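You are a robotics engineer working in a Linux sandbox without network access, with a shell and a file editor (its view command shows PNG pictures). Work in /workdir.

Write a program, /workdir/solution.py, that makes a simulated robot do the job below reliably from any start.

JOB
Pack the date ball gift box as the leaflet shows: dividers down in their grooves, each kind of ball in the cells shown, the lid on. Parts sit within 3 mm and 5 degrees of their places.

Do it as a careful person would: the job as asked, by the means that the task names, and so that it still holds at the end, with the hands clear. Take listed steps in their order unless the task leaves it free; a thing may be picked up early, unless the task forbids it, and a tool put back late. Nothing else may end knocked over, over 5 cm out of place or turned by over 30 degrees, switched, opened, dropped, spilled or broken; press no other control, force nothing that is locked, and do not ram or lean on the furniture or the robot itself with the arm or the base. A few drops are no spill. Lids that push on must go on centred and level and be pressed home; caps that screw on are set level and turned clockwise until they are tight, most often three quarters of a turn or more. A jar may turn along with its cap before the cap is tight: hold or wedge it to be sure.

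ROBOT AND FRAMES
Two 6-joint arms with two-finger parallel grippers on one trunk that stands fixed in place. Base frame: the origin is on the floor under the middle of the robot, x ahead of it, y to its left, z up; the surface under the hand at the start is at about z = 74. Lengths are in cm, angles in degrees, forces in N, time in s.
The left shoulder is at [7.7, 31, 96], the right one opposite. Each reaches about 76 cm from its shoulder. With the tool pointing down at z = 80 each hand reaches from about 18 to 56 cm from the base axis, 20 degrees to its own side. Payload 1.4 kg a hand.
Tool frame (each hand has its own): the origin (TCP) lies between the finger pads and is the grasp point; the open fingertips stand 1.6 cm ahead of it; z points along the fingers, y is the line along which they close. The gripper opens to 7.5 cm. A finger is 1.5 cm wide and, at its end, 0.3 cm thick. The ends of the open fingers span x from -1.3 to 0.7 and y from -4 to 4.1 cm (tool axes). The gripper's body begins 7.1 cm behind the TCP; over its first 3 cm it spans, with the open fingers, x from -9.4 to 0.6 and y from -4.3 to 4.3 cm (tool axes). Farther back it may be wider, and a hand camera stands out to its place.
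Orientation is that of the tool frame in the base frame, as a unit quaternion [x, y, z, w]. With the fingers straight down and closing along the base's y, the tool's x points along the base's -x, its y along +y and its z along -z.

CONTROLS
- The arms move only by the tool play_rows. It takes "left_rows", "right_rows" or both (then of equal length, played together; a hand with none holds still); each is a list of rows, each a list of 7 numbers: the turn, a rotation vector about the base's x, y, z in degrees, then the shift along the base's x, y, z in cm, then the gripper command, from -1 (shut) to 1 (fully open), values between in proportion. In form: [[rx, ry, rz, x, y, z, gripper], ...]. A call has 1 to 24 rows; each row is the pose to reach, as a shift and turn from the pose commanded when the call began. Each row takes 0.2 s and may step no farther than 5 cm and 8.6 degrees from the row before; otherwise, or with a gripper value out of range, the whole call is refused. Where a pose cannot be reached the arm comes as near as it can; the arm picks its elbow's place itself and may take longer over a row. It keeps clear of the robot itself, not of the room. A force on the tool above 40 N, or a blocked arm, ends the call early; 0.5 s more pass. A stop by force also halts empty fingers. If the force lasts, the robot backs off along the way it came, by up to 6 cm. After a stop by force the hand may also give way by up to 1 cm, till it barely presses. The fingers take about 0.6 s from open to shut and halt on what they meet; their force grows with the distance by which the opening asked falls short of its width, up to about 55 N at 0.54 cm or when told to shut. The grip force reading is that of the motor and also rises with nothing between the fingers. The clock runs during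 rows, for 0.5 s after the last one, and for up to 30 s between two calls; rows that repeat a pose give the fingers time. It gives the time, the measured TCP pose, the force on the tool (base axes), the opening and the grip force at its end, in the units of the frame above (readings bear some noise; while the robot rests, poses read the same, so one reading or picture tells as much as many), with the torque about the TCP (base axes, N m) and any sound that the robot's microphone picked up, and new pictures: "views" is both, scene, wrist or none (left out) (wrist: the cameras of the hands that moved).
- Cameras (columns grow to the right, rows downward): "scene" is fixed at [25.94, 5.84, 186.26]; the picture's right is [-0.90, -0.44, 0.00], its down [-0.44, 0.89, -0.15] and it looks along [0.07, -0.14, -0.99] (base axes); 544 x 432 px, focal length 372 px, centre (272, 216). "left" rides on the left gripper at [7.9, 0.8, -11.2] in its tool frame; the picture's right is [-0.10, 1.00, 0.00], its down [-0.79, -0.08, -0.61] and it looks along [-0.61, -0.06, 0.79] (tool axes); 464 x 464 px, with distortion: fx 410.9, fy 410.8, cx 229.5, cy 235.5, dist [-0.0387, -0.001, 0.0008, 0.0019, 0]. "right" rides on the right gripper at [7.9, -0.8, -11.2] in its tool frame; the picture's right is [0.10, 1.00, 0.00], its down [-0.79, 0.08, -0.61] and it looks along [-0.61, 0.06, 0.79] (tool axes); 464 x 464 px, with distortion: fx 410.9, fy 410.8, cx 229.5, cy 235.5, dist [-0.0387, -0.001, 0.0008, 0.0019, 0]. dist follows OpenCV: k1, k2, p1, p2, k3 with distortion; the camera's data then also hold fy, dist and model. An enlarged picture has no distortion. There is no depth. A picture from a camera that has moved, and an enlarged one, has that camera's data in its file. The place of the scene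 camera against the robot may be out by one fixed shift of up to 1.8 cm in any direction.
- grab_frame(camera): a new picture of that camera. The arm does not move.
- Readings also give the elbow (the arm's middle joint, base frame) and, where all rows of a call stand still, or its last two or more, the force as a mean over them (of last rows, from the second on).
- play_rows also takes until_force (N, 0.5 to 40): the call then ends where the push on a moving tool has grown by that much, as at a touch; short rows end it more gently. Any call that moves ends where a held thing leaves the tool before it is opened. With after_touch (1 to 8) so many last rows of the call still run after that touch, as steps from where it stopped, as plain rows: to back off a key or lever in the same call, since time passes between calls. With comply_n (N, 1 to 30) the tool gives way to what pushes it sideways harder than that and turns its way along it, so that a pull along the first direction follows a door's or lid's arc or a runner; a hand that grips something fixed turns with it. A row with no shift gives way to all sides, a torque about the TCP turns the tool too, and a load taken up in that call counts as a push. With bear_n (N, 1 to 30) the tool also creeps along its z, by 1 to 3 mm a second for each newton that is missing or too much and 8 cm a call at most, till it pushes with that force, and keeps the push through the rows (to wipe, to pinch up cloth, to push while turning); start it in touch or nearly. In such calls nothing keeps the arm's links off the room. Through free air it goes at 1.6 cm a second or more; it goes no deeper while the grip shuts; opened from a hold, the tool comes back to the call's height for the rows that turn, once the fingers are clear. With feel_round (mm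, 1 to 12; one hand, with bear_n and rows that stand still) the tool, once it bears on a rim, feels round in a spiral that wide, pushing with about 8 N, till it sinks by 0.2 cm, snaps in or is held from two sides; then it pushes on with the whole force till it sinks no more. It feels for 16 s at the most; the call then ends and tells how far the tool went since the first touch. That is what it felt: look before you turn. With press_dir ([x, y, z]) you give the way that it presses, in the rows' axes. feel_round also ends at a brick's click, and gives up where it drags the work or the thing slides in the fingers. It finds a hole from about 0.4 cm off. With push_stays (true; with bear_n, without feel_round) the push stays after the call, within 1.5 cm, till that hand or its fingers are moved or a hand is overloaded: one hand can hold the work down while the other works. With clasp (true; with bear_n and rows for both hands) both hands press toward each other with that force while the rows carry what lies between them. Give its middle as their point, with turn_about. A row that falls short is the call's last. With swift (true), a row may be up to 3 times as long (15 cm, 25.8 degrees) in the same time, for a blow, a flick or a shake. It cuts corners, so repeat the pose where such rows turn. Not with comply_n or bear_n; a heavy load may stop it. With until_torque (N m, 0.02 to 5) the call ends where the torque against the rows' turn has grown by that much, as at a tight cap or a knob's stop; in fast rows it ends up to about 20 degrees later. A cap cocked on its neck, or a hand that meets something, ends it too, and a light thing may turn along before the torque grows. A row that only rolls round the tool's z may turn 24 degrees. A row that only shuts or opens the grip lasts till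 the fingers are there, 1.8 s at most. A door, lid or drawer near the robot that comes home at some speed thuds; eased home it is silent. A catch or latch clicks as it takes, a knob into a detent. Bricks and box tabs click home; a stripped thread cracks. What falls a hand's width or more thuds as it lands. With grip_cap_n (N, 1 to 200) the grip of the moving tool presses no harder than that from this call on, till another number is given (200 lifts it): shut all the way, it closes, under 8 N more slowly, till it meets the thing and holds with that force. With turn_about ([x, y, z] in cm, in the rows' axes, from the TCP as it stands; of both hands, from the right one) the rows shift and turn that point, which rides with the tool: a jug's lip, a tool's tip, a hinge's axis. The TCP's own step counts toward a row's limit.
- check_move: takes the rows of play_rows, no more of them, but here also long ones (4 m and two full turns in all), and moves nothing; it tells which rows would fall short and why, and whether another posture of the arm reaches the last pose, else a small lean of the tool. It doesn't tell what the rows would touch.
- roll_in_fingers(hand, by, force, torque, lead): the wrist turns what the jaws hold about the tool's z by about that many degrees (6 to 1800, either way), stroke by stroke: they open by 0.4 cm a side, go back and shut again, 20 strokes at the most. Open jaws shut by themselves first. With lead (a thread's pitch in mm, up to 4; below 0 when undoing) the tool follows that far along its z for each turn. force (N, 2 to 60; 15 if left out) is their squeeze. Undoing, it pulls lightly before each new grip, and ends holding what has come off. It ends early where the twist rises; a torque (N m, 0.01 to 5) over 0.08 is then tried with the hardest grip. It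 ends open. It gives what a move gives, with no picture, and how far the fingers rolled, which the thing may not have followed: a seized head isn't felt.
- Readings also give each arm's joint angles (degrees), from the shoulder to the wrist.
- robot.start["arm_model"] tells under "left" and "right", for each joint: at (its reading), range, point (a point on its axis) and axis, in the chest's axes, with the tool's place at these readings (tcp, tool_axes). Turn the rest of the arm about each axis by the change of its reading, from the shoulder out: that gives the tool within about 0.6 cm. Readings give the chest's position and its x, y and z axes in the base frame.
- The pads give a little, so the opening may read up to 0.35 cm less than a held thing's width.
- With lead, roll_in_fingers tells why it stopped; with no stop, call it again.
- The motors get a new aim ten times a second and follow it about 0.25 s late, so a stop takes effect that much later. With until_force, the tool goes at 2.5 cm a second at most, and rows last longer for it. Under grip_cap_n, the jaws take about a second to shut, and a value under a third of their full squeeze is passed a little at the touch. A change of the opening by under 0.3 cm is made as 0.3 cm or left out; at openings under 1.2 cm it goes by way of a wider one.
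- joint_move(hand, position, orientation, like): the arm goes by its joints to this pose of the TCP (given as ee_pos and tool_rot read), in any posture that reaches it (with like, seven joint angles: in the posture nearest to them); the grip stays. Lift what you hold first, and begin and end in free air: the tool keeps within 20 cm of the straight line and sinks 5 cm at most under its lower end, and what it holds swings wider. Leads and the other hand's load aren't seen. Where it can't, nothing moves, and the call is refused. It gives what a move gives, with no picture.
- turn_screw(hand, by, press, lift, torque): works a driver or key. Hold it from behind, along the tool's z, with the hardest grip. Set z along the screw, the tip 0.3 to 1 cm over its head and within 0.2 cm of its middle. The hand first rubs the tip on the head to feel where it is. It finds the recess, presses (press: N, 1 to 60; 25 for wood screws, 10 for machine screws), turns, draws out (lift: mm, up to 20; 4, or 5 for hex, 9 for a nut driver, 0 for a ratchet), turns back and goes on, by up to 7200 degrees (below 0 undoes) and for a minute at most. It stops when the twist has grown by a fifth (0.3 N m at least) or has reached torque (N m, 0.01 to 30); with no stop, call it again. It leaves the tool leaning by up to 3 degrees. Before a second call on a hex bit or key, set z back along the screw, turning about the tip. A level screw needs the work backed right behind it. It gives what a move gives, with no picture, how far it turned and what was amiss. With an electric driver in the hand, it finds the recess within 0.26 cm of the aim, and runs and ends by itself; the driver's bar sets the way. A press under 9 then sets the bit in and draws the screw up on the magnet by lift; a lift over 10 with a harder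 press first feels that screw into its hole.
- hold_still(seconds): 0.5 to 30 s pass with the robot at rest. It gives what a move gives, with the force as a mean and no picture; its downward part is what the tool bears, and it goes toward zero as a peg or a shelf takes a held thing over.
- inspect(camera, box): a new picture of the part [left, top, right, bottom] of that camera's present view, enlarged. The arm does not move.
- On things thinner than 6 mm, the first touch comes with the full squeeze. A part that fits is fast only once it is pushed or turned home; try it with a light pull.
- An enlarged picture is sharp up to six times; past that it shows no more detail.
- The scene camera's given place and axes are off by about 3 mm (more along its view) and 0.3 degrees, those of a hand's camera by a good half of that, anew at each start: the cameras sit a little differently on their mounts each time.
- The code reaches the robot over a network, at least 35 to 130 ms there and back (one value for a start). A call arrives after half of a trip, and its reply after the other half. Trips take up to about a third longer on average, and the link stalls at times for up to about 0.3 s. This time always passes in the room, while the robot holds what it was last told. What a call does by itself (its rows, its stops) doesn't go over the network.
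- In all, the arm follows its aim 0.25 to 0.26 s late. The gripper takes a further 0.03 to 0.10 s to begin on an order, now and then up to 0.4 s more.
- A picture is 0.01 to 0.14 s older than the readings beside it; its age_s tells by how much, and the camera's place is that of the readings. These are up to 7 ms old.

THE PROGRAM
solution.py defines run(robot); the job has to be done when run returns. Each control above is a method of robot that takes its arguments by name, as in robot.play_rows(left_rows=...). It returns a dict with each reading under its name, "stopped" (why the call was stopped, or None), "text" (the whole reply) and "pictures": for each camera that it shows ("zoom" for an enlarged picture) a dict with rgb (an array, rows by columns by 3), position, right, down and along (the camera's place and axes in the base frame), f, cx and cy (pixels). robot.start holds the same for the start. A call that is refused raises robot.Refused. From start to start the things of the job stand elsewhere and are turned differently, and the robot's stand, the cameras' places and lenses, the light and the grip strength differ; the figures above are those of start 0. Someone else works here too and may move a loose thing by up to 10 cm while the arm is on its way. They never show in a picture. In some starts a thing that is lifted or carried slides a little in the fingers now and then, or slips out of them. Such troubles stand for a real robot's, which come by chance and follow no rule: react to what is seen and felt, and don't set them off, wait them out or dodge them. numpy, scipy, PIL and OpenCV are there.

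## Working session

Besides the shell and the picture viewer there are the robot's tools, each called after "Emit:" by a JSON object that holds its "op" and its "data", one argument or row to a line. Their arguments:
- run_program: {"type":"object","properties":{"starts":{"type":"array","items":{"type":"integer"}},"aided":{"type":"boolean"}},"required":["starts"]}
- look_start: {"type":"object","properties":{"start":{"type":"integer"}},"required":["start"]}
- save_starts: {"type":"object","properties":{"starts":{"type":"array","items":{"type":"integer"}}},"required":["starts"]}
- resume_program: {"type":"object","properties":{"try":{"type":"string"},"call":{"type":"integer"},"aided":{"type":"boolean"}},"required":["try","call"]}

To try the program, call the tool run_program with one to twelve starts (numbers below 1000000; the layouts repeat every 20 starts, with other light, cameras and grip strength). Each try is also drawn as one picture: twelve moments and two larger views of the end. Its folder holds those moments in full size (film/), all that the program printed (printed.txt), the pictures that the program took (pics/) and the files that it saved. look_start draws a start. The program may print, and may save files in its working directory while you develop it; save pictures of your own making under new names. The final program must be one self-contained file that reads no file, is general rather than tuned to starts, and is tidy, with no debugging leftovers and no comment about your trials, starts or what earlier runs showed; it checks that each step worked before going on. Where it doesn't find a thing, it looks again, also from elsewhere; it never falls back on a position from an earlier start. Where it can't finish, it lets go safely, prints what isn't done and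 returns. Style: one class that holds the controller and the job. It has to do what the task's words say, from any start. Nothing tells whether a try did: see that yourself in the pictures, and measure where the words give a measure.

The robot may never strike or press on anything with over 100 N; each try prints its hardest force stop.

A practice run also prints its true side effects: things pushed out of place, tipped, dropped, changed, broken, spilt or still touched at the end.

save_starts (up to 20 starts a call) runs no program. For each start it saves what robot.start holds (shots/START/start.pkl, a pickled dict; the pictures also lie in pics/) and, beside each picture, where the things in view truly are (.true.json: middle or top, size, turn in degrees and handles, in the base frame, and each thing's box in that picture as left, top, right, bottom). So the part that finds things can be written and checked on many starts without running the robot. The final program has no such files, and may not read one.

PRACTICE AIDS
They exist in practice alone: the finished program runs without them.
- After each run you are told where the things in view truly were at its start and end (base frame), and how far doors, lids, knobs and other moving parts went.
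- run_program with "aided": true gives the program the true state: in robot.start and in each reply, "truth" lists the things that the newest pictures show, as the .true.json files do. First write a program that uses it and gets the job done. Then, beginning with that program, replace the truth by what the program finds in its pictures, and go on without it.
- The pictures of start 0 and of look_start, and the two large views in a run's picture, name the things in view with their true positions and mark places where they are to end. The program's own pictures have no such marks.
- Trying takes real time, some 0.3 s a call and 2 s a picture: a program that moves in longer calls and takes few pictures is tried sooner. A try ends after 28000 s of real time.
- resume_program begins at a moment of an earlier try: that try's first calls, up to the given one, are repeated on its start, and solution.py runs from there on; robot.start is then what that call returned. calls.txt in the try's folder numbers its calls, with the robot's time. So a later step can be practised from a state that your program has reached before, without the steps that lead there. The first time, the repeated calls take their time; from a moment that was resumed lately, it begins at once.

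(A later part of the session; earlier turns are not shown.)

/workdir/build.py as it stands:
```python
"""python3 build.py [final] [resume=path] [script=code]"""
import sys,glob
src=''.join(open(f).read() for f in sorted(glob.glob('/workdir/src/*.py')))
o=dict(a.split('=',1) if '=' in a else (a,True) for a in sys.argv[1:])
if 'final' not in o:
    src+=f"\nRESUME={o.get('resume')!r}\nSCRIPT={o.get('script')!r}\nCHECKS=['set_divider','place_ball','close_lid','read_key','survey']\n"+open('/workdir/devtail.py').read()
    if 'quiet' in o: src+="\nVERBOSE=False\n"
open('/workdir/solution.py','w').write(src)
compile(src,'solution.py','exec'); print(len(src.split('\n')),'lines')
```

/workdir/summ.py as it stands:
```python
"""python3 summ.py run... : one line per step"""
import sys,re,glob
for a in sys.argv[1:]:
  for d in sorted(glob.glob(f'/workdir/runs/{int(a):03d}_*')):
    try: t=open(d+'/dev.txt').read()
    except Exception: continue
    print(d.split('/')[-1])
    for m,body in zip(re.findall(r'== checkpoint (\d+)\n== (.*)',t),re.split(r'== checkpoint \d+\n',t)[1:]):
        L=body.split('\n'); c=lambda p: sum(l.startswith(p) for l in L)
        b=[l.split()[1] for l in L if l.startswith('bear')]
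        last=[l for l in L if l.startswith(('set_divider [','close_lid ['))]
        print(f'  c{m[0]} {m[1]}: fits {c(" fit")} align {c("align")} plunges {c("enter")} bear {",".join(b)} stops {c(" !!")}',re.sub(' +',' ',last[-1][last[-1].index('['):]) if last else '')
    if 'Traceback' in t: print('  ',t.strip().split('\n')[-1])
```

```bash
cd /workdir && ls && wc -l src/*.py devtail.py build.py lib.py summ.py && cat src/a_geometry.py
```

```text
__pycache__
an1.py
an10.py
an11.py
an12.py
an2.py
an3.py
an4.py
an5.py
an6.py
an7.py
an8.py
an9.py
build.py
dev.py
devtail.py
exp1.py
fitlib.py
kin.py
lib.py
mod.py
mont.py
pics
runs
shots
solution.py
src
start0
summ.py
t1.py
t2.py
t3.py
t_scene.py
v
vis.py
  185 src/a_geometry.py
  109 src/b_models.py
  263 src/c_vision.py
   26 src/d_setup.py
  236 src/e_arms.py
  158 src/f_job.py
   90 devtail.py
    9 build.py
   29 lib.py
   13 summ.py
 1118 total
"""Pack the date ball gift box: dividers, balls by the leaflet's key, lid.

Each part is a model made of blocks, fitted to the edges in the pictures. The fit also tells where
the hands truly are, so every close move is steered by what the cameras see. While one hand sets a
divider or the lid, the other hand's camera watches from the side. Lengths are in cm, angles in degrees.
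"""
from itertools import product
from types import SimpleNamespace as Bag

import cv2
import numpy as np
from scipy.spatial.transform import Rotation as Rot

TABLE_Z = 74.0
PITCH, FLOOR, RIM = 4.6, 0.8, 3.0                # the box: cell size, height of its floor and its rim
CARD_HEIGHT, LONG_HALF, SHORT_HALF = 2.2, 14.0, 4.8
RACK_TOP, RACK_PITCH = 1.2, 3.09
LID_HEIGHT, KNOB_HEIGHT, LID_REST = 4.0, 2.2, 0.9
BALL_RADIUS = 1.65
FULL_OPENING, FINGER_TIP = 7.5, 1.6
PLAIN, WOOD, RED, BLANK = range(4)               # what a block is made of; BLANK only hides things
STEP_NEEDED = np.array([0.13, 0.10, 0.10])       # least step of redness, warmth, brightness at an edge
JOINTS = [0, 1, 3, 4, 5, 6]
SHOULDER, ELBOW = 1, 2                           # the shoulder raises and lowers the hand most exactly
JOINT_DRAG = np.array([0.22, 0.8, 0.48, 0.5, 0.55, 0.36])       # first guess of each joint's dead band
JOINT_SCATTER = np.array([0.07, 0.06, 0.13, 0.15, 0.13, 0.11])  # how exactly each joint can be set
JOINT_RUN_UP = np.array([0.3, 0.3, 0.4, 0.7, 0.6, 0.5])         # the shortest move that ends so exactly
JOINT_STIFFNESS = np.array([80, 80, 80, 10, 10, 10])            # N m per radian
UP = np.array([0.0, 0.0, 1.0])

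# How far a fit may move a body: turns about, then shifts along, its own axes.
HAND_SLACK = (2.0, 2.0, 2.0, 0.6, 0.6, 0.6)
RESTING_SLACK = (0.01, 0.01, 0.7, 0.3, 0.3, 0.005)
RACKED_SLACK = (2.0, 0.1, 0.6, 0.2, 0.06, 0.01)
SEATED_SLACK = (1.0, 0.1, 0.3, 0.07, 0.04, 0.02)
PINCHED_SLACK = (0.5, 3.0, 0.5, 0.4, 0.15, 0.4)
LOOSE_SLACK = (4.0, 4.0, 3.0, 0.5, 0.5, 0.5)


# ---------------------------------------------------------------- geometry

def frame(pos=(0, 0, 0), yaw=0.0, pitch=0.0, roll=0.0):
    T = np.eye(4)
    T[:3, :3] = Rot.from_euler("ZYX", [yaw, pitch, roll], degrees=True).as_matrix()
    T[:3, 3] = pos
    return T


def tool_frame(pos, yaw=0.0, tilt=0.0):
    """Fingers down, leaning forward by tilt in the direction yaw, with the camera behind them."""
    return frame(pos, yaw, 180 - tilt)


def turn(rotvec):
    return cv2.Rodrigues(np.radians(np.asarray(rotvec, float)))[0]


def inv(T):
    return np.linalg.inv(T)


def apply(T, points):
    return np.asarray(points, float) @ T[:3, :3].T + T[:3, 3]


def gap(A, B):
    """Turn and shift that take pose A to pose B, in the outer axes."""
    return np.r_[Rot.from_matrix(B[:3, :3] @ A[:3, :3].T).as_rotvec(degrees=True), B[:3, 3] - A[:3, 3]]


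def moved(T, step):
    M = np.eye(4)
    M[:3, :3] = turn(step[:3]) @ T[:3, :3]
    M[:3, 3] = T[:3, 3] + step[3:]
    return M


def raised(T, height):
    return frame(height * UP) @ T


def yaw_of(T):
    return np.degrees(np.arctan2(T[1, 0], T[0, 0]))


def bearing(vector):
    return np.degrees(np.arctan2(vector[1], vector[0]))


def wrap(angle, period=360):
    return (angle + period / 2) % period - period / 2


def norm(v):
    return np.linalg.norm(v, axis=-1)


def unit(v):
    return v / np.maximum(norm(v), 1e-9)[..., None]


def forward(arm, q):
    """Tool pose, Jacobian (per degree) and joint places of an arm at these joint angles."""
    R, p = arm.chest[:3, :3], arm.chest[:3, 3]
    axes, places = [], []
    for axis, point, angle in zip(arm.axes, arm.points, q - arm.zero):
        axes.append(R @ axis)
        places.append(R @ point + p)
        R = R @ turn(axis * angle)
        p = places[-1] - R @ point
    T = np.eye(4)
    T[:3, :3], T[:3, 3] = R @ arm.tool[:3, :3], R @ arm.tool[:3, 3] + p
    axes, places = np.array(axes), np.array(places)
    return T, np.vstack([axes.T, np.radians(1) * np.cross(axes, T[:3, 3] - places).T]), places


def inverse(arm, goal, q, margin=2.0):
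    """Joint angles for a pose, and by how much it is missed. The place counts for more than the turn."""
    weight = np.array([1, 1, 1, 5, 5, 5])
    low, high = arm.limits[:, 0] + margin, arm.limits[:, 1] - margin
    q = np.clip(q, low, high)
    for _ in range(40):
        T, J, _ = forward(arm, q)
        miss, J = gap(T, goal) * weight, J * weight[:, None]
        step = np.linalg.solve(J.T @ J + 1e-3 * np.eye(6), J.T @ miss)
        J = J * ~(((q <= low) & (step < 0)) | ((q >= high) & (step > 0)))
        step = np.linalg.solve(J.T @ J + 1e-3 * np.eye(6), J.T @ miss)
        q = np.clip(q + step * min(1, 20 / max(np.abs(step).max(), 1e-9)), low, high)
        if np.abs(step).max() < 1e-3:
            break
    return q, norm(miss)


def arm_spheres(arm, q):
    """Centres and radii of spheres that cover an arm from its elbow on."""
    T, _, places = forward(arm, q)
    hand = apply(T, [(0, 0, -0.5), (-2.5, 0, -4), (-1.5, 0, -8.5), (-7, 0, -8.5), (-4.4, 0, -14), (7.9, 0, -11.2)])
    links = np.vstack([np.linspace(places[2], places[3], 5), places[4]])
    return np.vstack([hand, links]), np.array([3.5, 4.5, 5, 5, 5, 3] + [5] * 6)


def tip_frame(pos, yaw=0.0, tilt=0.0):
    """The tool's pose when the fingertips are at pos."""
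    return tool_frame(pos, yaw, tilt) @ frame((0, 0, -FINGER_TIP))


def paced(start, poses):
    """The same poses, with more put between those that lie too far apart for a row."""
    rows = []
    for T in poses:
        step = gap(start, T)
        n = int(max(norm(step[:3]) / 8.2, norm(step[3:]) / 4.6)) + 1
        rows += [moved(start, step * k / n) for k in range(1, n + 1)]
        start = T
    return rows


def rest_angles(arm, goal):
    """Joint angles from which a pose is best sought: the elbow up, the arm swung toward it."""
    side, radial = np.sign(arm.axes[0][2]), bearing(goal[:3, 3] - arm.base)
    return np.array([side * radial, 35, 75, 60, 90, side * wrap(radial - bearing(goal[:3, 1]) + 90)])


def swing(arm, T):
    return np.kron(np.eye(2), frame(yaw=bearing(T[:3, 3] - arm.base))[:3, :3])


def true_pose(arm, read):
    """Where the hand is when its motors read this pose. The error swings round with the arm."""
    return moved(read, swing(arm, read) @ arm.bias)


def read_pose(arm, true):
    read = true
    for _ in range(3):
        read = moved(true, -swing(arm, read) @ arm.bias)
    return read


def viewpoint(arm, target, heading, elevation, distance):
    """The pose of a hand whose camera has the target in the upper part of its picture, clear of the fingers."""
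    sight = arm.hand.mount[:3, :3] @ unit(np.array([0, -0.3, 1]))
    T = tool_frame((0, 0, 0), heading, 90 - elevation - np.degrees(np.arctan2(-sight[0], sight[2])))
    T[:3, 3] = target - T[:3, :3] @ (arm.hand.mount[:3, 3] + distance * sight)
    return T
```

```bash
cd /workdir && cat src/b_models.py src/c_vision.py src/d_setup.py
```

```text
# ---------------------------------------------------------------- models of the parts

def block(x, y, z, stuff, bevel=0.0):
    return [min(x), min(y), min(z), max(x), max(y), max(z), stuff, bevel]


def make_shape(blocks, step=0.8):
    """A model made of blocks, with points strung along those edges that are edges of the whole."""
    blocks = np.array(blocks, float)
    rows = []
    for b, a in product(blocks, range(3)):
        length = b[3 + a] - b[a]
        if b[6] == BLANK or length < 0.22:
            continue
        n = max(1, round(length / (step if length > 3 else step / 2)))
        for signs, k in product(product((-1, 1), repeat=2), range(n)):
            outward = np.insert(signs, a, 0)
            point = (b[:3] + b[3:6] + outward * (b[3:6] - b[:3])) / 2
            point[a] = b[a] + length * (k + 0.5) / n
            rows.append([*point, *np.eye(3)[a], *outward, length / n, b[6], b[7]])
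    rows = np.array(rows).reshape(-1, 12)
    points, axes, outward = rows[:, :3], rows[:, 3:6], rows[:, 6:9]
    across, filled = np.cross(axes, outward), 0
    for probe in (outward, -outward, across, -across):
        p = (points + 0.01 * probe)[:, None]
        within = ((p > blocks[:, :3]) & (p < blocks[:, 3:6])).all(2)
        filled = filled + (within & (blocks[:, 6] == rows[:, 10:11])).any(1)
    rows = rows[filled % 2 == 1]
    return Bag(blocks=blocks, points=rows[:, :3], axes=rows[:, 3:6], outward=rows[:, 6:9], span=rows[:, 9],
               stuff=rows[:, 10], bevel=rows[:, 11])


def between(half, cuts, width):
    """The stretches that remain of -half..half when slots of this width are cut at these places."""
    ends = [-half] + [c + s * width / 2 for c in cuts for s in (-1, 1)] + [half]
    return list(zip(ends[::2], ends[1::2]))


def box_shape():
    blocks = [block((-5.8, 5.8), (-15, 15), (0, FLOOR), WOOD, 0.1)]
    for s in (-1, 1):
        blocks += [block((s * 4.9, s * 5.3), (-14.5, 14.5), (FLOOR, RIM), WOOD, 0.05),
                   block((-4.9, 4.9), (s * 14.1, s * 14.5), (FLOOR, RIM), WOOD, 0.05)]
        for z, width in (((FLOOR, RIM - 0.2), 0.42), ((RIM - 0.2, RIM), 0.62)):
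            blocks += [block((s * 4.6, s * 4.9), y, z, WOOD) for y in between(14.1, PITCH * np.arange(-2, 3), width)]
            blocks += [block(x, (s * 13.8, s * 14.1), z, WOOD) for x in between(4.6, [0], width)]
    return make_shape(blocks)


def divider_shape(long):
    """Along x, standing on z = 0. The long one has five slots from above, a short one has one from below."""
    half, cuts = (LONG_HALF, PITCH * np.arange(-2, 3)) if long else (SHORT_HALF, [0])
    layers = [((0, 1.07), [], 0), ((1.07, 2.0), cuts, 0.42), ((2.0, CARD_HEIGHT), cuts, 0.62)]
    shape = make_shape([block(x, (-0.145, 0.145), z if long else CARD_HEIGHT - np.array(z), RED)
                        for z, slots, width in layers for x in between(half, slots, width)], 0.6)
    shape.ends = np.array([(-half, 0, 0), (half, 0, 0)])
    return shape


def rack_shape():
    middle = -2.5 * RACK_PITCH
    blocks = [block((-14.85, 14.85), (middle - 9.38, middle + 9.38), (0, RACK_TOP), WOOD, 0.3)]
    for s, y in product((-1, 1), between(9.25, RACK_PITCH * np.arange(-2.5, 3), 0.6)):
        blocks.append(block((s * 2.2, s * 3.4), middle + np.array(y), (RACK_TOP, RACK_TOP + 0.7), WOOD))
    return make_shape(blocks)


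def lid_shape():
    top = LID_HEIGHT
    blocks = [block((-5.73, 5.73), (-0.8, 0.8), (top, top + 0.03), WOOD),
              block((-1.3, 1.3), (-1.3, 1.3), (top, top + KNOB_HEIGHT), BLANK)]
    for s in (-1, 1):
        blocks += [block((s * 5.4, s * 5.7), (-14.9, 14.9), (0, top), RED),
                   block((-5.4, 5.4), (s * 14.6, s * 14.9), (0, top), RED),
                   block((s * 4.2, s * 5.4), (-14.6, 14.6), (top - 0.3, top), RED),
                   block((-4.2, 4.2), (s * 13.4, s * 14.6), (top - 0.3, top), RED),
                   block((s * 5.7, s * 5.73), (-0.8, 0.8), (0, top), WOOD)]
    return make_shape(blocks)


def gripper_hulls(width, own):
    """Corners of convex pieces that cover a gripper, in its tool frame."""
    sections = [(1.9, -1.0, 0.8, 0.5), (-1.6, -3.0, 1.1, 1.15), (-5.2, -5.4, 1.5, 2.8), (-7.1, -9.4, 1.6, 3.1)]
    hulls = [[(x, s * (width / 2 + y), z) for z, front, back, thick in pair for x in (front, back) for y in (-0.2, thick)]
             for s in (-1, 1) for pair in zip(sections, sections[1:])]
    hulls.append(list(product((-9.4, -0.5 if own else 1.6), (-5.2, 5.2), (-6.6, -10.2))))
    return hulls if own else hulls + [list(product((-8, -1), (-3.5, 3.5), (-10, -22))),
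                                      list(product((-1, 10), (-3, 3), (-9, -14)))]


def body(name, shape, local, parent=None, slack=None):
    """Something with a pose, which may ride on another body."""
    return Bag(name=name, shape=shape, local=local, parent=parent, slack=slack)


def pose_of(thing):
    return thing.local if thing.parent is None else pose_of(thing.parent) @ thing.local


def rides_on(thing, other):
    return thing is other or (thing.parent is not None and rides_on(thing.parent, other))


def attach(thing, parent, slack):
    pose = pose_of(thing)
    thing.parent, thing.slack = parent, slack
    thing.local = pose if parent is None else inv(pose_of(parent)) @ pose


# ---------------------------------------------------------------- pictures

def camera_frame(picture):
    T = np.eye(4)
    T[:3, :3] = Rot.from_matrix(np.c_[picture["right"], picture["down"], picture["along"]]).as_matrix()
    T[:3, 3] = picture["position"]
    return T


def make_view(picture, eye, hands=(), clutter=()):
    """A picture, with the body that its camera rides on, and the hands and things that may block its sight."""
    view = Bag(rgb=np.asarray(picture["rgb"], np.float32), eye=eye, hands=hands, clutter=clutter,
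               dist=picture.get("dist"), f=np.array([picture["f"], picture.get("fy", picture["f"])], float),
               centre=np.array([picture["cx"], picture["cy"]]) - 0.5)
    return aimed(view)


def aimed(view):
    """Bring the camera's pose and the mask of the grippers up to date."""
    view.pose = pose_of(view.eye) @ view.eye.mount
    view.blind = np.zeros(view.rgb.shape[:2], np.uint8)
    for hand in view.hands:
        for corners in gripper_hulls(hand.width, hand is view.eye):
            pixels, depth = project(view, apply(hand.local, corners))
            if depth.min() > 1:
                cv2.fillConvexPoly(view.blind, cv2.convexHull(pixels.astype(np.int32)), 255)
    return view


def project(view, points):
    """Pixels and depths of points given in the base frame."""
    p = (np.asarray(points, float) - view.pose[:3, 3]) @ view.pose[:3, :3]
    xy = p[..., :2] / np.maximum(p[..., 2:], 0.01)
    if view.dist is not None:
        k1, k2, p1, p2 = view.dist[:4]
        x, y = np.clip(xy[..., 0], -1.5, 1.5), np.clip(xy[..., 1], -1.5, 1.5)
        r2 = x * x + y * y
        k = 1 + k1 * r2 + k2 * r2 * r2
        xy = np.stack([x * k + 2 * p1 * x * y + p2 * (r2 + 2 * x * x),
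                       y * k + 2 * p2 * x * y + p1 * (r2 + 2 * y * y)], -1)
    return xy * view.f + view.centre, p[..., 2]


def rays(view, pixels):
    xy = (np.asarray(pixels, float).reshape(-1, 2) - view.centre) / view.f
    if view.dist is not None:
        xy = cv2.undistortPoints(xy[:, None], np.eye(3), np.asarray(view.dist, float))[:, 0]
    return unit(np.c_[xy, np.ones(len(xy))] @ view.pose[:3, :3].T)


def at_height(view, pixels, z):
    eye, sight = view.pose[:3, 3], rays(view, pixels)
    return eye + sight * ((z - eye[2]) / np.minimum(sight[:, 2], -1e-3))[:, None]


def inside(view, pixels, margin=0):
    h, w = view.rgb.shape[:2]
    return ((pixels >= margin) & (pixels <= np.array([w - 1, h - 1]) - margin)).all(-1)


def sample(image, pixels):
    flat = np.clip(pixels.reshape(-1, 2), -9, 9999).astype(np.float32)
    grid = np.vstack([flat, np.zeros((1024 - len(flat) % 1024, 2), np.float32)]).reshape(-1, 1024, 2)
    out = cv2.remap(image, grid, None, cv2.INTER_LINEAR, borderMode=cv2.BORDER_REPLICATE)
    return out.reshape((-1,) + image.shape[2:])[:len(flat)].reshape(pixels.shape[:-1] + image.shape[2:])


def tones(rgb):
    """Redness, warmth and log brightness of colours."""
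    r, g, b = rgb[..., 0] + 4, rgb[..., 1] + 4, rgb[..., 2] + 4
    return np.stack([(r - g) / (r + g), (r - b) / (r + b), np.log(r + g + b)], -1)


def is_red(t):
    return (t[..., 0] > 0.3) & (t[..., 1] < t[..., 0] + 0.08)


def is_wood(t):
    return (t[..., 1] > 0.14) & (t[..., 1] > t[..., 0] + 0.06)


def cast(origin, dirs, parts):
    """What rays meet first: the distance, the stuff, and the axis of the face."""
    dist, stuff, face = np.full(len(dirs), 1e3), np.full(len(dirs), PLAIN), np.full(len(dirs), 2)
    for part in parts:
        pose, b = pose_of(part), part.shape.blocks.astype(np.float32)
        o, d = apply(inv(pose), origin).astype(np.float32), (dirs @ pose[:3, :3]).astype(np.float32)
        d = 1 / np.where(np.abs(d) < 1e-7, 1e-7, d)
        t0, t1 = d * (b[:, :3].min(0) - o), d * (b[:, 3:6].max(0) - o)
        some = np.flatnonzero(np.minimum(t0, t1).max(1) < np.maximum(t0, t1).min(1))
        t0, t1 = (d[some].T[:, :, None] * (corner - o).T[:, None] for corner in (b[:, :3], b[:, 3:6]))
        near = np.minimum(t0, t1)
        enter = near.max(0)
        enter = np.where((enter < np.maximum(t0, t1).min(0)) & (enter > 0), enter, 1e4)
        rows, first = np.arange(len(some)), enter.argmin(1)
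        hit = enter[rows, first] < dist[some]
        rows, first, some = rows[hit], first[hit], some[hit]
        dist[some], stuff[some], face[some] = enter[rows, first], b[first, 6], near[:, rows, first].argmax(0)
    return dist, stuff, face


def subset(bag, keep):
    return Bag(**{name: value[keep] for name, value in vars(bag).items()})


def edges(view, parts):
    """The edges that a view should show, and the step of tone expected across each."""
    eye, found = view.pose[:3, 3], []
    solids = parts + [thing for thing in view.clutter if not any(thing is part for part in parts)]
    for i, part in enumerate(parts):
        s, pose = part.shape, pose_of(part)
        sight = unit(s.points - apply(inv(pose), eye))
        side = np.cross(sight, s.axes)
        facing = (sight * s.outward < 0).sum(1)
        outline = unit(side) * np.sign((side * s.outward).sum(1))[:, None]
        rounded = s.points + s.bevel[:, None] * (np.where(facing[:, None] == 1, outline, unit(s.outward)) - s.outward)
        e = Bag(sharp=apply(pose, s.points), point=apply(pose, rounded), side=unit(side) @ pose[:3, :3].T,
                along=s.axes @ pose[:3, :3].T, span=s.span, own=s.stuff, part=np.full(len(side), i))
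        found.append(subset(e, (facing > 0) & (norm(side) > 0.15)))
    e = Bag(**{name: np.concatenate([vars(f)[name] for f in found]) for name in vars(found[0])})
    e.pixel, e.depth = project(view, e.point)
    e = subset(e, inside(view, e.pixel, 4) & (e.depth > 3) & (sample(view.blind, e.pixel) == 0))
    e = subset(e, cast(eye, unit(e.sharp - eye), solids)[0] > norm(e.sharp - eye) - 0.06)
    e.scale, far = view.f[0] / e.depth, norm(e.sharp - eye)
    off = e.side * np.maximum(0.04, 1.2 / e.scale)[:, None]
    (d0, s0, f0), (d1, s1, f1) = (cast(eye, unit(e.sharp + s * off - eye), solids) for s in (-1, 1))
    seen = ((d0 < far + 0.6) & (s0 == e.own)) | ((d1 < far + 0.6) & (s1 == e.own))
    seen &= (np.minimum(d0, d1) > far - 0.6) & (s0 != BLANK) & (s1 != BLANK)
    recess = (f0 == f1) & (f0 != 2) & (s0 == WOOD) & (np.abs(d0 - d1) > 0.22)
    e.tone = np.select([(s0 == RED) != (s1 == RED), s0 != s1, (f0 != f1) | recess], [0, 1, 2], -1)
    e.sign = np.select([e.tone == 0, e.tone == 1, recess], [2 * (s1 == RED) - 1, 2 * (s1 == WOOD) - 1, np.sign(d0 - d1)],
                       1 * (f1 == 2) - 1 * (f0 == 2))
    e.stuff = np.c_[s0, s1]
    e = subset(e, seen & (e.tone >= 0))
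    tangent = (project(view, e.point + 0.05 * e.along)[0] - e.pixel) / 0.05
    e.normal = unit(tangent)[:, ::-1] * [1, -1]
    e.normal *= np.sign(((project(view, e.point + 0.05 * e.side)[0] - e.pixel) * e.normal).sum(1))[:, None]
    e.half = unit(tangent) * np.minimum(0.35 * e.span * norm(tangent), 9)[:, None]
    return e


def measure(view, e, reach):
    """Up to three offsets across each edge, within reach, where the picture has the expected step."""
    r = int(np.clip(reach * np.median(e.scale), 2, 60)) + 3
    across, rows = np.arange(-r, r + 1), np.arange(len(e.pixel))
    line = e.pixel[:, None] + across[None, :, None] * e.normal[:, None]
    colour = sample(view.rgb, line[:, :, None] + np.linspace(-1, 1, 7)[:, None] * e.half[:, None, None]).mean(2)
    slope = norm(colour[:, 2:] - colour[:, :-2])
    before, at, after = slope[:, 1:-3], slope[:, 2:-2], slope[:, 3:-1]
    t = tones(colour)
    sides = t[:, 1:-5], t[:, 5:-1]
    step = (sides[1] - sides[0])[rows, :, e.tone]
    step = np.where(e.sign[:, None] == 0, np.abs(step), step * e.sign[:, None]) / STEP_NEEDED[e.tone, None]
    good = (at > before) & (at >= after) & (at > 5) & (step > 1) & inside(view, line[:, 3:-3], 3)
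    good &= sample(view.blind, line[:, 3:-3]) == 0
    for side, other, stuff in zip(sides, sides[::-1], e.stuff.T[:, :, None]):
        good &= np.select([stuff == RED, stuff == WOOD, e.tone[:, None] == 1],
                          [is_red(side), is_wood(side), side[..., 1] < 0.55 * other[..., 1]], True)
    offset = across[3:-3] + 0.5 * (before - after) / np.minimum(before - 2 * at + after, -1e-6)
    merit = np.where(good, at * np.minimum(step, 2), 0)
    best = np.argsort(-merit, axis=1)[:, :3]
    merit, offset = merit[rows[:, None], best], offset[rows[:, None], best]
    return np.where(merit > 0.3 * merit[:, :1], offset, 1e3)


def fit(views, parts, reaches, rigid=False):
    """Move the parts and the cameras, each within its slack, till the models lie on the pictures' edges.

    With rigid, the parts that ride on the first stay as they are on it.
    Each part and view is told how many of its edge points were found, and what share of the expected ones.
    """
    free = [view.eye for view in views] + (parts[:1] if rigid else parts)
    bodies = list({id(b): b for b in free if b.slack is not None}.values())
    start = [b.local.copy() for b in bodies]
    stiff = np.diag(1 / np.concatenate([b.slack for b in bodies]) ** 2)
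    for item in parts + views:
        item.found, item.share = 0, 0.0
    for reach in reaches:
        rows = []
        for k, view in enumerate(views):
            e = edges(aimed(view), parts)
            e = subset(e, (e.tone < 2) | (reach < 0.4) | ((e.span < 0.65) & (reach < 1.2)))
            if not len(e.pixel):
                continue
            offsets = measure(view, e, reach)
            lateral = ((e.pixel - view.centre) / view.f * e.normal).sum(1)
            pull = np.c_[e.normal, -lateral] * e.scale[:, None] @ view.pose[:3, :3].T
            columns = []
            for b in bodies:
                T = pose_of(b)
                share = np.array([rides_on(p, b) for p in parts], float)[e.part] - rides_on(view.eye, b)
                twist = np.radians(1) * np.cross(e.point - T[:3, 3], pull)
                columns.append(share[:, None] * np.c_[twist @ T[:3, :3], pull @ T[:3, :3]])
            rows.append((np.hstack(columns), offsets, e.scale, e.part, np.full(len(offsets), k), e.tone))
        if not rows:
            return
        J, offsets, scale, owner, source, tone = (np.concatenate(column) for column in zip(*rows))
        drift = np.concatenate([gap(np.eye(4), inv(T) @ b.local) for b, T in zip(bodies, start)])
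        x = np.zeros(len(drift))
        for shrink in (1.5, 1.2, 1.0, 0.8, 0.65, 0.5, 0.4, 0.4):
            miss = offsets - (J @ x)[:, None]
            miss = miss[np.arange(len(miss)), np.abs(miss).argmin(1)]
            weight = np.clip(1 - (miss / np.maximum(reach * shrink * scale, 1.2)) ** 2, 0, 1) ** 2
            weight /= 0.5 ** 2 + (max(0.03, 0.3 * reach) * scale) ** 2
            x = np.linalg.solve(J.T @ (J * weight[:, None]) + stiff, J.T @ (weight * (miss + J @ x)) - stiff @ drift)
        for b, step in zip(bodies, x.reshape(-1, 6)):
            b.local = b.local @ moved(np.eye(4), step)
    counted = (tone < 2) | np.array([part.name == "box" for part in parts])[owner]
    for items, index in ((parts, owner), (views, source)):
        for i, item in enumerate(items):
            item.found = int((counted & (index == i) & (weight > 0)).sum())
            item.share = item.found / max((counted & (index == i)).sum(), 1)
    for view in views:
        aimed(view)


def step_maps(view, spread):
    """For redness and warmth and twelve directions: whether the picture has such a step close by."""
    t = tones(cv2.GaussianBlur(view.rgb, (0, 0), 0.8))
    kernel = cv2.getStructuringElement(cv2.MORPH_ELLIPSE, (2 * spread + 1,) * 2)
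    maps = []
    for k, kind in enumerate((is_red(t), is_wood(t))):
        dx, dy = (cv2.Sobel(np.ascontiguousarray(t[..., k]), cv2.CV_32F, *order) for order in ((1, 0), (0, 1)))
        strength = np.clip(np.hypot(dx, dy) / (3 * STEP_NEEDED[k]) - 0.4, 0, 1)
        strength *= cv2.dilate(kind.astype(np.uint8), np.ones((5, 5), np.uint8))
        angle = np.degrees(np.arctan2(dy, dx))
        for direction in range(0, 360, 30):
            near = cv2.dilate(strength * (np.abs(wrap(angle - direction)) < 27), kernel)
            maps.append(cv2.GaussianBlur(near, (0, 0), 0.5 * spread))
    return np.array(maps)


def seek(view, parts, span, swing, step=0.7, taken=()):
    """Level poses of a group of parts, within span and swing of the first one's, that suit the outlines best."""
    pose = pose_of(parts[0])
    e = edges(aimed(view), parts)
    e = subset(e, e.tone < 2)
    if len(e.pixel) < 15:
        return []
    e = subset(e, np.unique(np.linspace(0, len(e.pixel) - 1, 140).astype(int)))
    maps = step_maps(view, int(np.clip(0.5 * step * np.median(e.scale), 1, 12)))
    shifts = np.array(list(product(np.arange(-span, span + 1e-6, step), repeat=2)))
    shifts = np.c_[shifts, np.zeros(len(shifts))]
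    for other, radius in taken:
        shifts = shifts[norm(pose[:2, 3] + shifts[:, :2] - other[:2]) > radius]
    results = []
    for yaw in np.linspace(-swing, swing, 2 * int(swing / (4 * step)) + 3):
        about = frame(pose[:3, 3], yaw) @ frame(-pose[:3, 3])
        points = apply(about, e.point)
        tangent = project(view, apply(about, e.point + 0.05 * e.along))[0] - project(view, points)[0]
        angle = bearing((e.normal * e.sign[:, None]).T) + bearing(tangent.T) - bearing(e.half.T)
        pixel = project(view, points + shifts[:, None])[0]
        within = inside(view, pixel)
        x, y = np.moveaxis(np.where(within[..., None], pixel + 0.5, 0).astype(int), -1, 0)
        score = (maps[12 * e.tone + np.round(angle / 30).astype(int) % 12, y, x] * within).mean(1)
        results += [(score[k], frame(shifts[k]) @ about @ pose) for k in np.argsort(-score)[:40]]
    best = []
    for score, T in sorted(results, key=lambda result: -result[0]):
        if len(best) < 3 and all(norm(T[:3, 3] - other[:3, 3]) > 1.5 for _, other in best):
            best.append((score, T))
    return best


# ---------------------------------------------------------------- the robot

def sense(arm, reply):
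    """Take in an arm's readings. The place of the tool is given more finely than the joint angles."""
    q = np.array(reply[arm.name + "_joint angles"])[JOINTS]
    T, J, _ = forward(arm, q)
    arm.q = q + np.linalg.pinv(J[3:]) @ (reply[arm.name + "_ee_pos"] - T[:3, 3])
    arm.read = forward(arm, arm.q)[0]
    arm.hand.local, arm.hand.width = true_pose(arm, arm.read), reply[arm.name + "_grip_width"]


def make_arm(start, name):
    model, picture = start["arm_model"][name], start["pictures"][name]
    chest, tool = frame(start["chest position"]), frame(model["tcp"])
    chest[:3, :3] = np.array(start["chest axes"]).T
    tool[:3, :3] = Rot.from_matrix(np.array(model["tool_axes"]).T).as_matrix()
    axes, points, zero, limits = (np.array(model[key], float)[JOINTS] for key in ("axis", "point", "at", "range"))
    arm = Bag(name=name, chest=chest, tool=tool, axes=unit(axes), points=points, zero=zero, limits=limits,
              base=apply(chest, points[0]), hand=body(name, None, None, slack=HAND_SLACK), opening=FULL_OPENING,
              adrift=False, sag=np.zeros(6), drag=JOINT_DRAG, site="park", bias=np.zeros(6), biases={})
    sense(arm, start)
    arm.hand.mount = inv(arm.read) @ camera_frame(picture)
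    arm.command, arm.lens = arm.read, make_view(picture, arm.hand)
    return arm
```

```bash
cd /workdir && cat src/e_arms.py
```

```text
class Packer:
    """The controller and the job."""

    def __init__(self, robot):
        self.robot = robot
        self.left, self.right = self.arms = [make_arm(robot.start, name) for name in ("left", "right")]
        self.box = body("box", box_shape(), frame((38, -5, TABLE_Z)), slack=RESTING_SLACK)
        self.lid = body("lid", lid_shape(), frame((55, -5, TABLE_Z + LID_REST)), slack=RESTING_SLACK)
        self.rack = body("rack", rack_shape(), frame((39, -28, TABLE_Z)), slack=RESTING_SLACK)
        self.dividers = [body("short divider" if k else "long divider", divider_shape(k == 0),
                              frame((0, -k * RACK_PITCH, RACK_TOP)), self.rack, RACKED_SLACK) for k in range(6)]

    # ------------------------------------------------------------ moving

    def other(self, arm):
        return self.left if arm is self.right else self.right

    def note(self, reply):
        for arm in self.arms:
            sense(arm, reply)
        return reply

    def play(self, arm, poses, **options):
        """Command these poses, a row each. Tells whether they were played to the end."""
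        while len(poses):
            rows = [[*map(float, gap(arm.command, T)), 2 * arm.opening / FULL_OPENING - 1] for T in poses[:24]]
            reply = self.note(self.robot.play_rows(**{arm.name + "_rows": rows}, views="none", **options))
            arm.command, poses = poses[:24][-1], poses[24:]
            if reply["stopped"] or "out of reach" in reply["text"]:
                arm.command, arm.adrift = arm.read, True
                return False
        return True

    def grip(self, arm, opening, force=200):
        arm.opening = opening
        self.play(arm, [arm.command] * (8 if force < 8 else 3), grip_cap_n=force)

    def drive(self, arm, path, free):
        """Take the joints along a path. Each is led by its dead band, which free moves measure."""
        heading, turning_point, commands = np.zeros(6), arm.q, []
        for last, q in zip([arm.q, *path], path):
            onward = np.where(np.abs(q - last) > 0.015, np.sign(q - last), heading)
            heading, turning_point = onward, np.where(onward != heading, last, turning_point)
            commands.append(q + arm.sag + heading * arm.drag)
        poses = [forward(arm, q)[0] for q in commands + [commands[-1]] * 2]
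        if not self.play(arm, paced(arm.command, poses)):
            return False
        error = path[-1] - arm.q
        if free and arm.adrift:
            arm.command, arm.adrift = forward(arm, commands[-1] - error)[0], False
        elif free and np.abs(error).max() < 1.8:
            telling = (heading * (arm.q - turning_point) > 0.08) | (heading * error > 0)
            error = np.clip(error, -0.7, 0.7) * telling
            arm.sag = 0.98 * arm.sag + 0.3 * error
            arm.drag = np.clip(arm.drag + 0.2 * heading * error, 0.1, 1.8)
        return True

    def move(self, arm, goals, pace=2.5, free=True):
        """Straight lines through these poses of the hand, easing in at the last."""
        poses, last = [], arm.read
        for goal in goals:
            goal = read_pose(arm, goal)
            step = gap(last, goal)
            n = int(max(norm(step[3:]), norm(step[:3]) / 2.2) / pace) + 1
            poses += [moved(last, step * k / n) for k in range(1, n + 1)]
            last = goal
        poses[-1:] = [moved(last, -step / n * share) for share in (0.5, 0.2, 0.07, 0)]
        path = [arm.q]
        for T in poses:
            path.append(inverse(arm, T, path[-1])[0])
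        return self.drive(arm, path[1:], free)

    def shift_joints(self, arm, step, free=True):
        """A small move of some joints. Those that have too short a way take a run-up; the shoulder ends sinking."""
        goal, heading = arm.q + step, np.sign(step)
        heading[SHOULDER] = abs(heading[SHOULDER])
        back = step - heading * np.maximum(heading * step, JOINT_RUN_UP)
        if np.abs(back).max() > 0.01:
            self.drive(arm, [arm.q + back], free)
        run = heading * np.maximum(heading * (goal - arm.q), 0)
        return self.drive(arm, [arm.q + run * (1 - left ** 2) for left in np.linspace(1, 0, 8)[1:]], free)

    def sink(self, arm, angle):
        """Lower the hand by the shoulder alone, pushing a little harder where it stops short."""
        goal = arm.q[SHOULDER] + angle
        for extra in (0, 0.3, 0.7):
            if arm.q[SHOULDER] < goal - 0.25:
                self.shift_joints(arm, np.eye(6)[SHOULDER] * (goal + extra - arm.q[SHOULDER]), False)

    def nudge(self, arm, goal, points, free=True):
        """A fine move that brings these points of the hand where the goal has them, with as few joints as will do."""
        J, now = forward(arm, arm.q)[1], apply(arm.hand.local, points)
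        effect = np.vstack([J[3:] + np.radians(1) * np.cross(J[:3].T, r).T for r in now - arm.hand.local[:3, 3]])
        weight = np.r_[np.tile([1, 1, 0.5], len(now)), [0.03] * 3]
        effect = np.vstack([effect, J[:3]]) * weight[:, None]
        wanted = np.r_[(apply(goal, points) - now).ravel(), gap(arm.hand.local, goal)[:3]] * weight
        options = []
        for used in product((0, 1), repeat=6):
            step = np.linalg.lstsq(effect * used, wanted, rcond=None)[0] * used
            scatter = ((effect * used * (JOINT_SCATTER + 0.04 * np.abs(step))) ** 2).sum()
            options.append((norm(effect @ step - wanted) ** 2 + 0.7 * scatter, step))
        return self.shift_joints(arm, min(options[1:], key=lambda option: option[0])[1], free)

    def bear(self, arm, force, point):
        """Push straight down at a point: each joint is led by as much as its share of the load bends it."""
        J = forward(arm, arm.q)[1]
        lever = (point - arm.hand.local[:3, 3]) / 100
        torques = np.degrees(J[3:].T @ -UP) / 100 + J[:3].T @ np.cross(lever, -UP)
        lead = np.degrees(force * torques / JOINT_STIFFNESS)
        start, goal = inverse(arm, arm.command, arm.q, -5)[0], arm.q + arm.sag + lead
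        return self.play(arm, paced(arm.command, [forward(arm, q)[0] for q in np.linspace(start, goal, 5)[[1, 2, 3, 4, 4, 4]]]))

    def relax(self, arm):
        return self.bear(arm, 0, arm.hand.local[:3, 3])

    def travel(self, arm, goal, site, height=88.0):
        """Rise, cross to another site at a safe height, and sink to the goal."""
        hand = arm.hand.local
        up = read_pose(arm, raised(hand, max(0, height - hand[2, 3])))
        arm.site, arm.bias = site, arm.biases.get(site, arm.bias)
        arm.hand.local = true_pose(arm, arm.read)
        return self.move(arm, [true_pose(arm, up), raised(goal, max(0, height - goal[2, 3])), goal], 3.0)

    def park(self, arm):
        side = 1 if arm is self.left else -1
        self.travel(arm, tool_frame((25, 52 * side, 100)), "park", 98)

    def miss(self, arm, goal):
        """How far the arm falls short of a pose."""
        return inverse(arm, read_pose(arm, goal), rest_angles(arm, goal), 4.0)[1]

    def clearance(self, arm, goal, other_goal):
        """The gap between the arms when this one is at its goal and the other at the other."""
        (a, ra), (b, rb) = (arm_spheres(one, inverse(one, T, rest_angles(one, T))[0])
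                            for one, T in ((arm, goal), (self.other(arm), other_goal)))
        return (norm(a[:, None] - b) - ra[:, None] - rb).min()

    def strain(self, arm, poses, bend=95):
        """How ill these poses suit an arm: 100 and more is out of reach, and a stretched elbow is set less exactly."""
        reached = [inverse(arm, read_pose(arm, T), rest_angles(arm, T), 4.0) for T in poses]
        return max(100 + miss if miss > 0.3 else max(0, bend - q[ELBOW]) for q, miss in reached)

    # ------------------------------------------------------------ looking

    def view_of(self, arm, picture):
        arm.read = camera_frame(picture) @ inv(arm.hand.mount)
        arm.q, arm.hand.local = inverse(arm, arm.read, arm.q, -5)[0], true_pose(arm, arm.read)
        hands = [a.hand for a in self.arms]
        held = [part for part in self.dividers + [self.lid] if any(part.parent is hand for hand in hands)]
        return make_view(picture, arm.hand, hands, held)

    def snap(self, arm):
        return self.view_of(arm, self.robot.grab_frame(camera=arm.name)["pictures"][arm.name])

    def zoom(self, arm, points, margin=1.5):
        """An enlarged picture of these points, with a margin in cm."""
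        camera = aimed(arm.lens)
        pixels, depth = project(camera, points)
        half = min(np.ptp(pixels, axis=0).max() / 2 + margin * camera.f[0] / depth.min(), 231)
        middle = np.clip((pixels.min(0) + pixels.max(0)) / 2, half, 463 - half)
        reply = self.robot.inspect(camera=arm.name, box=[int(v) for v in np.r_[middle - half, middle + half]])
        return self.view_of(arm, reply["pictures"]["zoom"])

    def with_load(self, part):
        """A part and the dividers that stand in it."""
        return [part] + [d for d in self.dividers if d.parent is part]

    def settle(self, views, parts, reaches=(1.0, 0.5, 0.25, 0.15), least=0.55):
        """Fit models to pictures. Where all of them are well matched, learn from that where the hands are."""
        bodies = parts + [view.eye for view in views]
        before = [b.local for b in bodies]
        fit(views, parts, reaches)
        if any(view.share < least or view.found < 25 for view in views):
            for b, local in zip(bodies, before):
                b.local = local
            return False
        for arm in self.arms:
            if any(view.eye is arm.hand for view in views):
                arm.bias = arm.biases[arm.site] = swing(arm, arm.read).T @ gap(arm.read, arm.hand.local)
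        return True

    def recognise(self, arm, part):
        """Find a part in the hand's picture. A small offset is the hand's error, a large one a moved part."""
        view, parts, expected = self.snap(arm), self.with_load(part), part.local
        hand, doubt = arm.hand.local, 2.0 if arm.site in arm.biases else 6.0
        for span, turn_by, step in ((5, 6, 0.7), (13, 35, 1.0)):
            share, relative = 0, None
            for _, pose in seek(aimed(view), parts, span, turn_by, step):
                part.local = pose
                fit([view], parts, (1.6, 1.0, 0.5, 0.25), rigid=True)
                if view.share > share and view.found > 40:
                    share, relative = view.share, inv(arm.hand.local) @ part.local
                part.local, arm.hand.local = expected, hand
            if share > 0.6:
                seen = hand @ relative
                if norm(seen[:2, 3] - expected[:2, 3]) > doubt or abs(yaw_of(seen) - yaw_of(expected)) > 1 + doubt:
                    part.local = frame((*seen[:2, 3], expected[2, 3]), yaw_of(seen))
                arm.hand.local = part.local @ inv(relative)
                if self.settle([view], parts, (0.3, 0.15)):
                    return True
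                part.local, arm.hand.local = expected, hand
        return False

    def overview(self, parts):
        """Place these parts roughly by the scene camera, with the arms out of its way."""
        for arm in self.arms:
            self.park(arm)
        picture = self.robot.grab_frame(camera="scene")["pictures"]["scene"]
        view = make_view(picture, Bag(local=camera_frame(picture), parent=None, slack=None, mount=np.eye(4)))
        taken = [(p.local[:3, 3], 11) for p in (self.lid, self.rack, self.box) if not any(p is q for q in parts)]
        for part in parts:
            for span, turn_by, step in ((20, 24, 1.0), (2.1, 4, 0.5)):
                for _, pose in seek(view, self.with_load(part), span, turn_by, step, taken)[:1]:
                    part.local = pose
            taken.append((part.local[:3, 3], 11))

    def outlook(self, arm, target, angles, other_goal=None):
        """The first pose within reach from which the camera sees the target, of (bearing, elevation, range)."""
        poses = [viewpoint(arm, target, *a) for a in angles]
        costs = [max(self.miss(arm, T), 0.3) + (other_goal is not None and max(0, 3 - self.clearance(arm, T, other_goal)))
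                 for T in poses]
        return poses[int(np.argmin(costs))]

    def find(self, arm, part, centre=(0, 0, 2)):
        """Look at a whole part, from elsewhere too if need be, so that the hand knows where it is."""
        for attempt, (side, rise, distance) in enumerate([(0, 60, 35), (0, 62, 44), (25, 55, 38), (-25, 50, 38)]):
            if attempt == 2:
                self.overview([part])
            target = apply(part.local, centre)
            radial = bearing(target - arm.base)
            angles = [(side + share * radial, rise - low, distance) for low in (0, 10, 20) for share in (0, 0.5, 1)]
            self.travel(arm, self.outlook(arm, target, angles), part.name)
            if self.recognise(arm, part):
                return
        raise RuntimeError(f"the {part.name} was not found")
```

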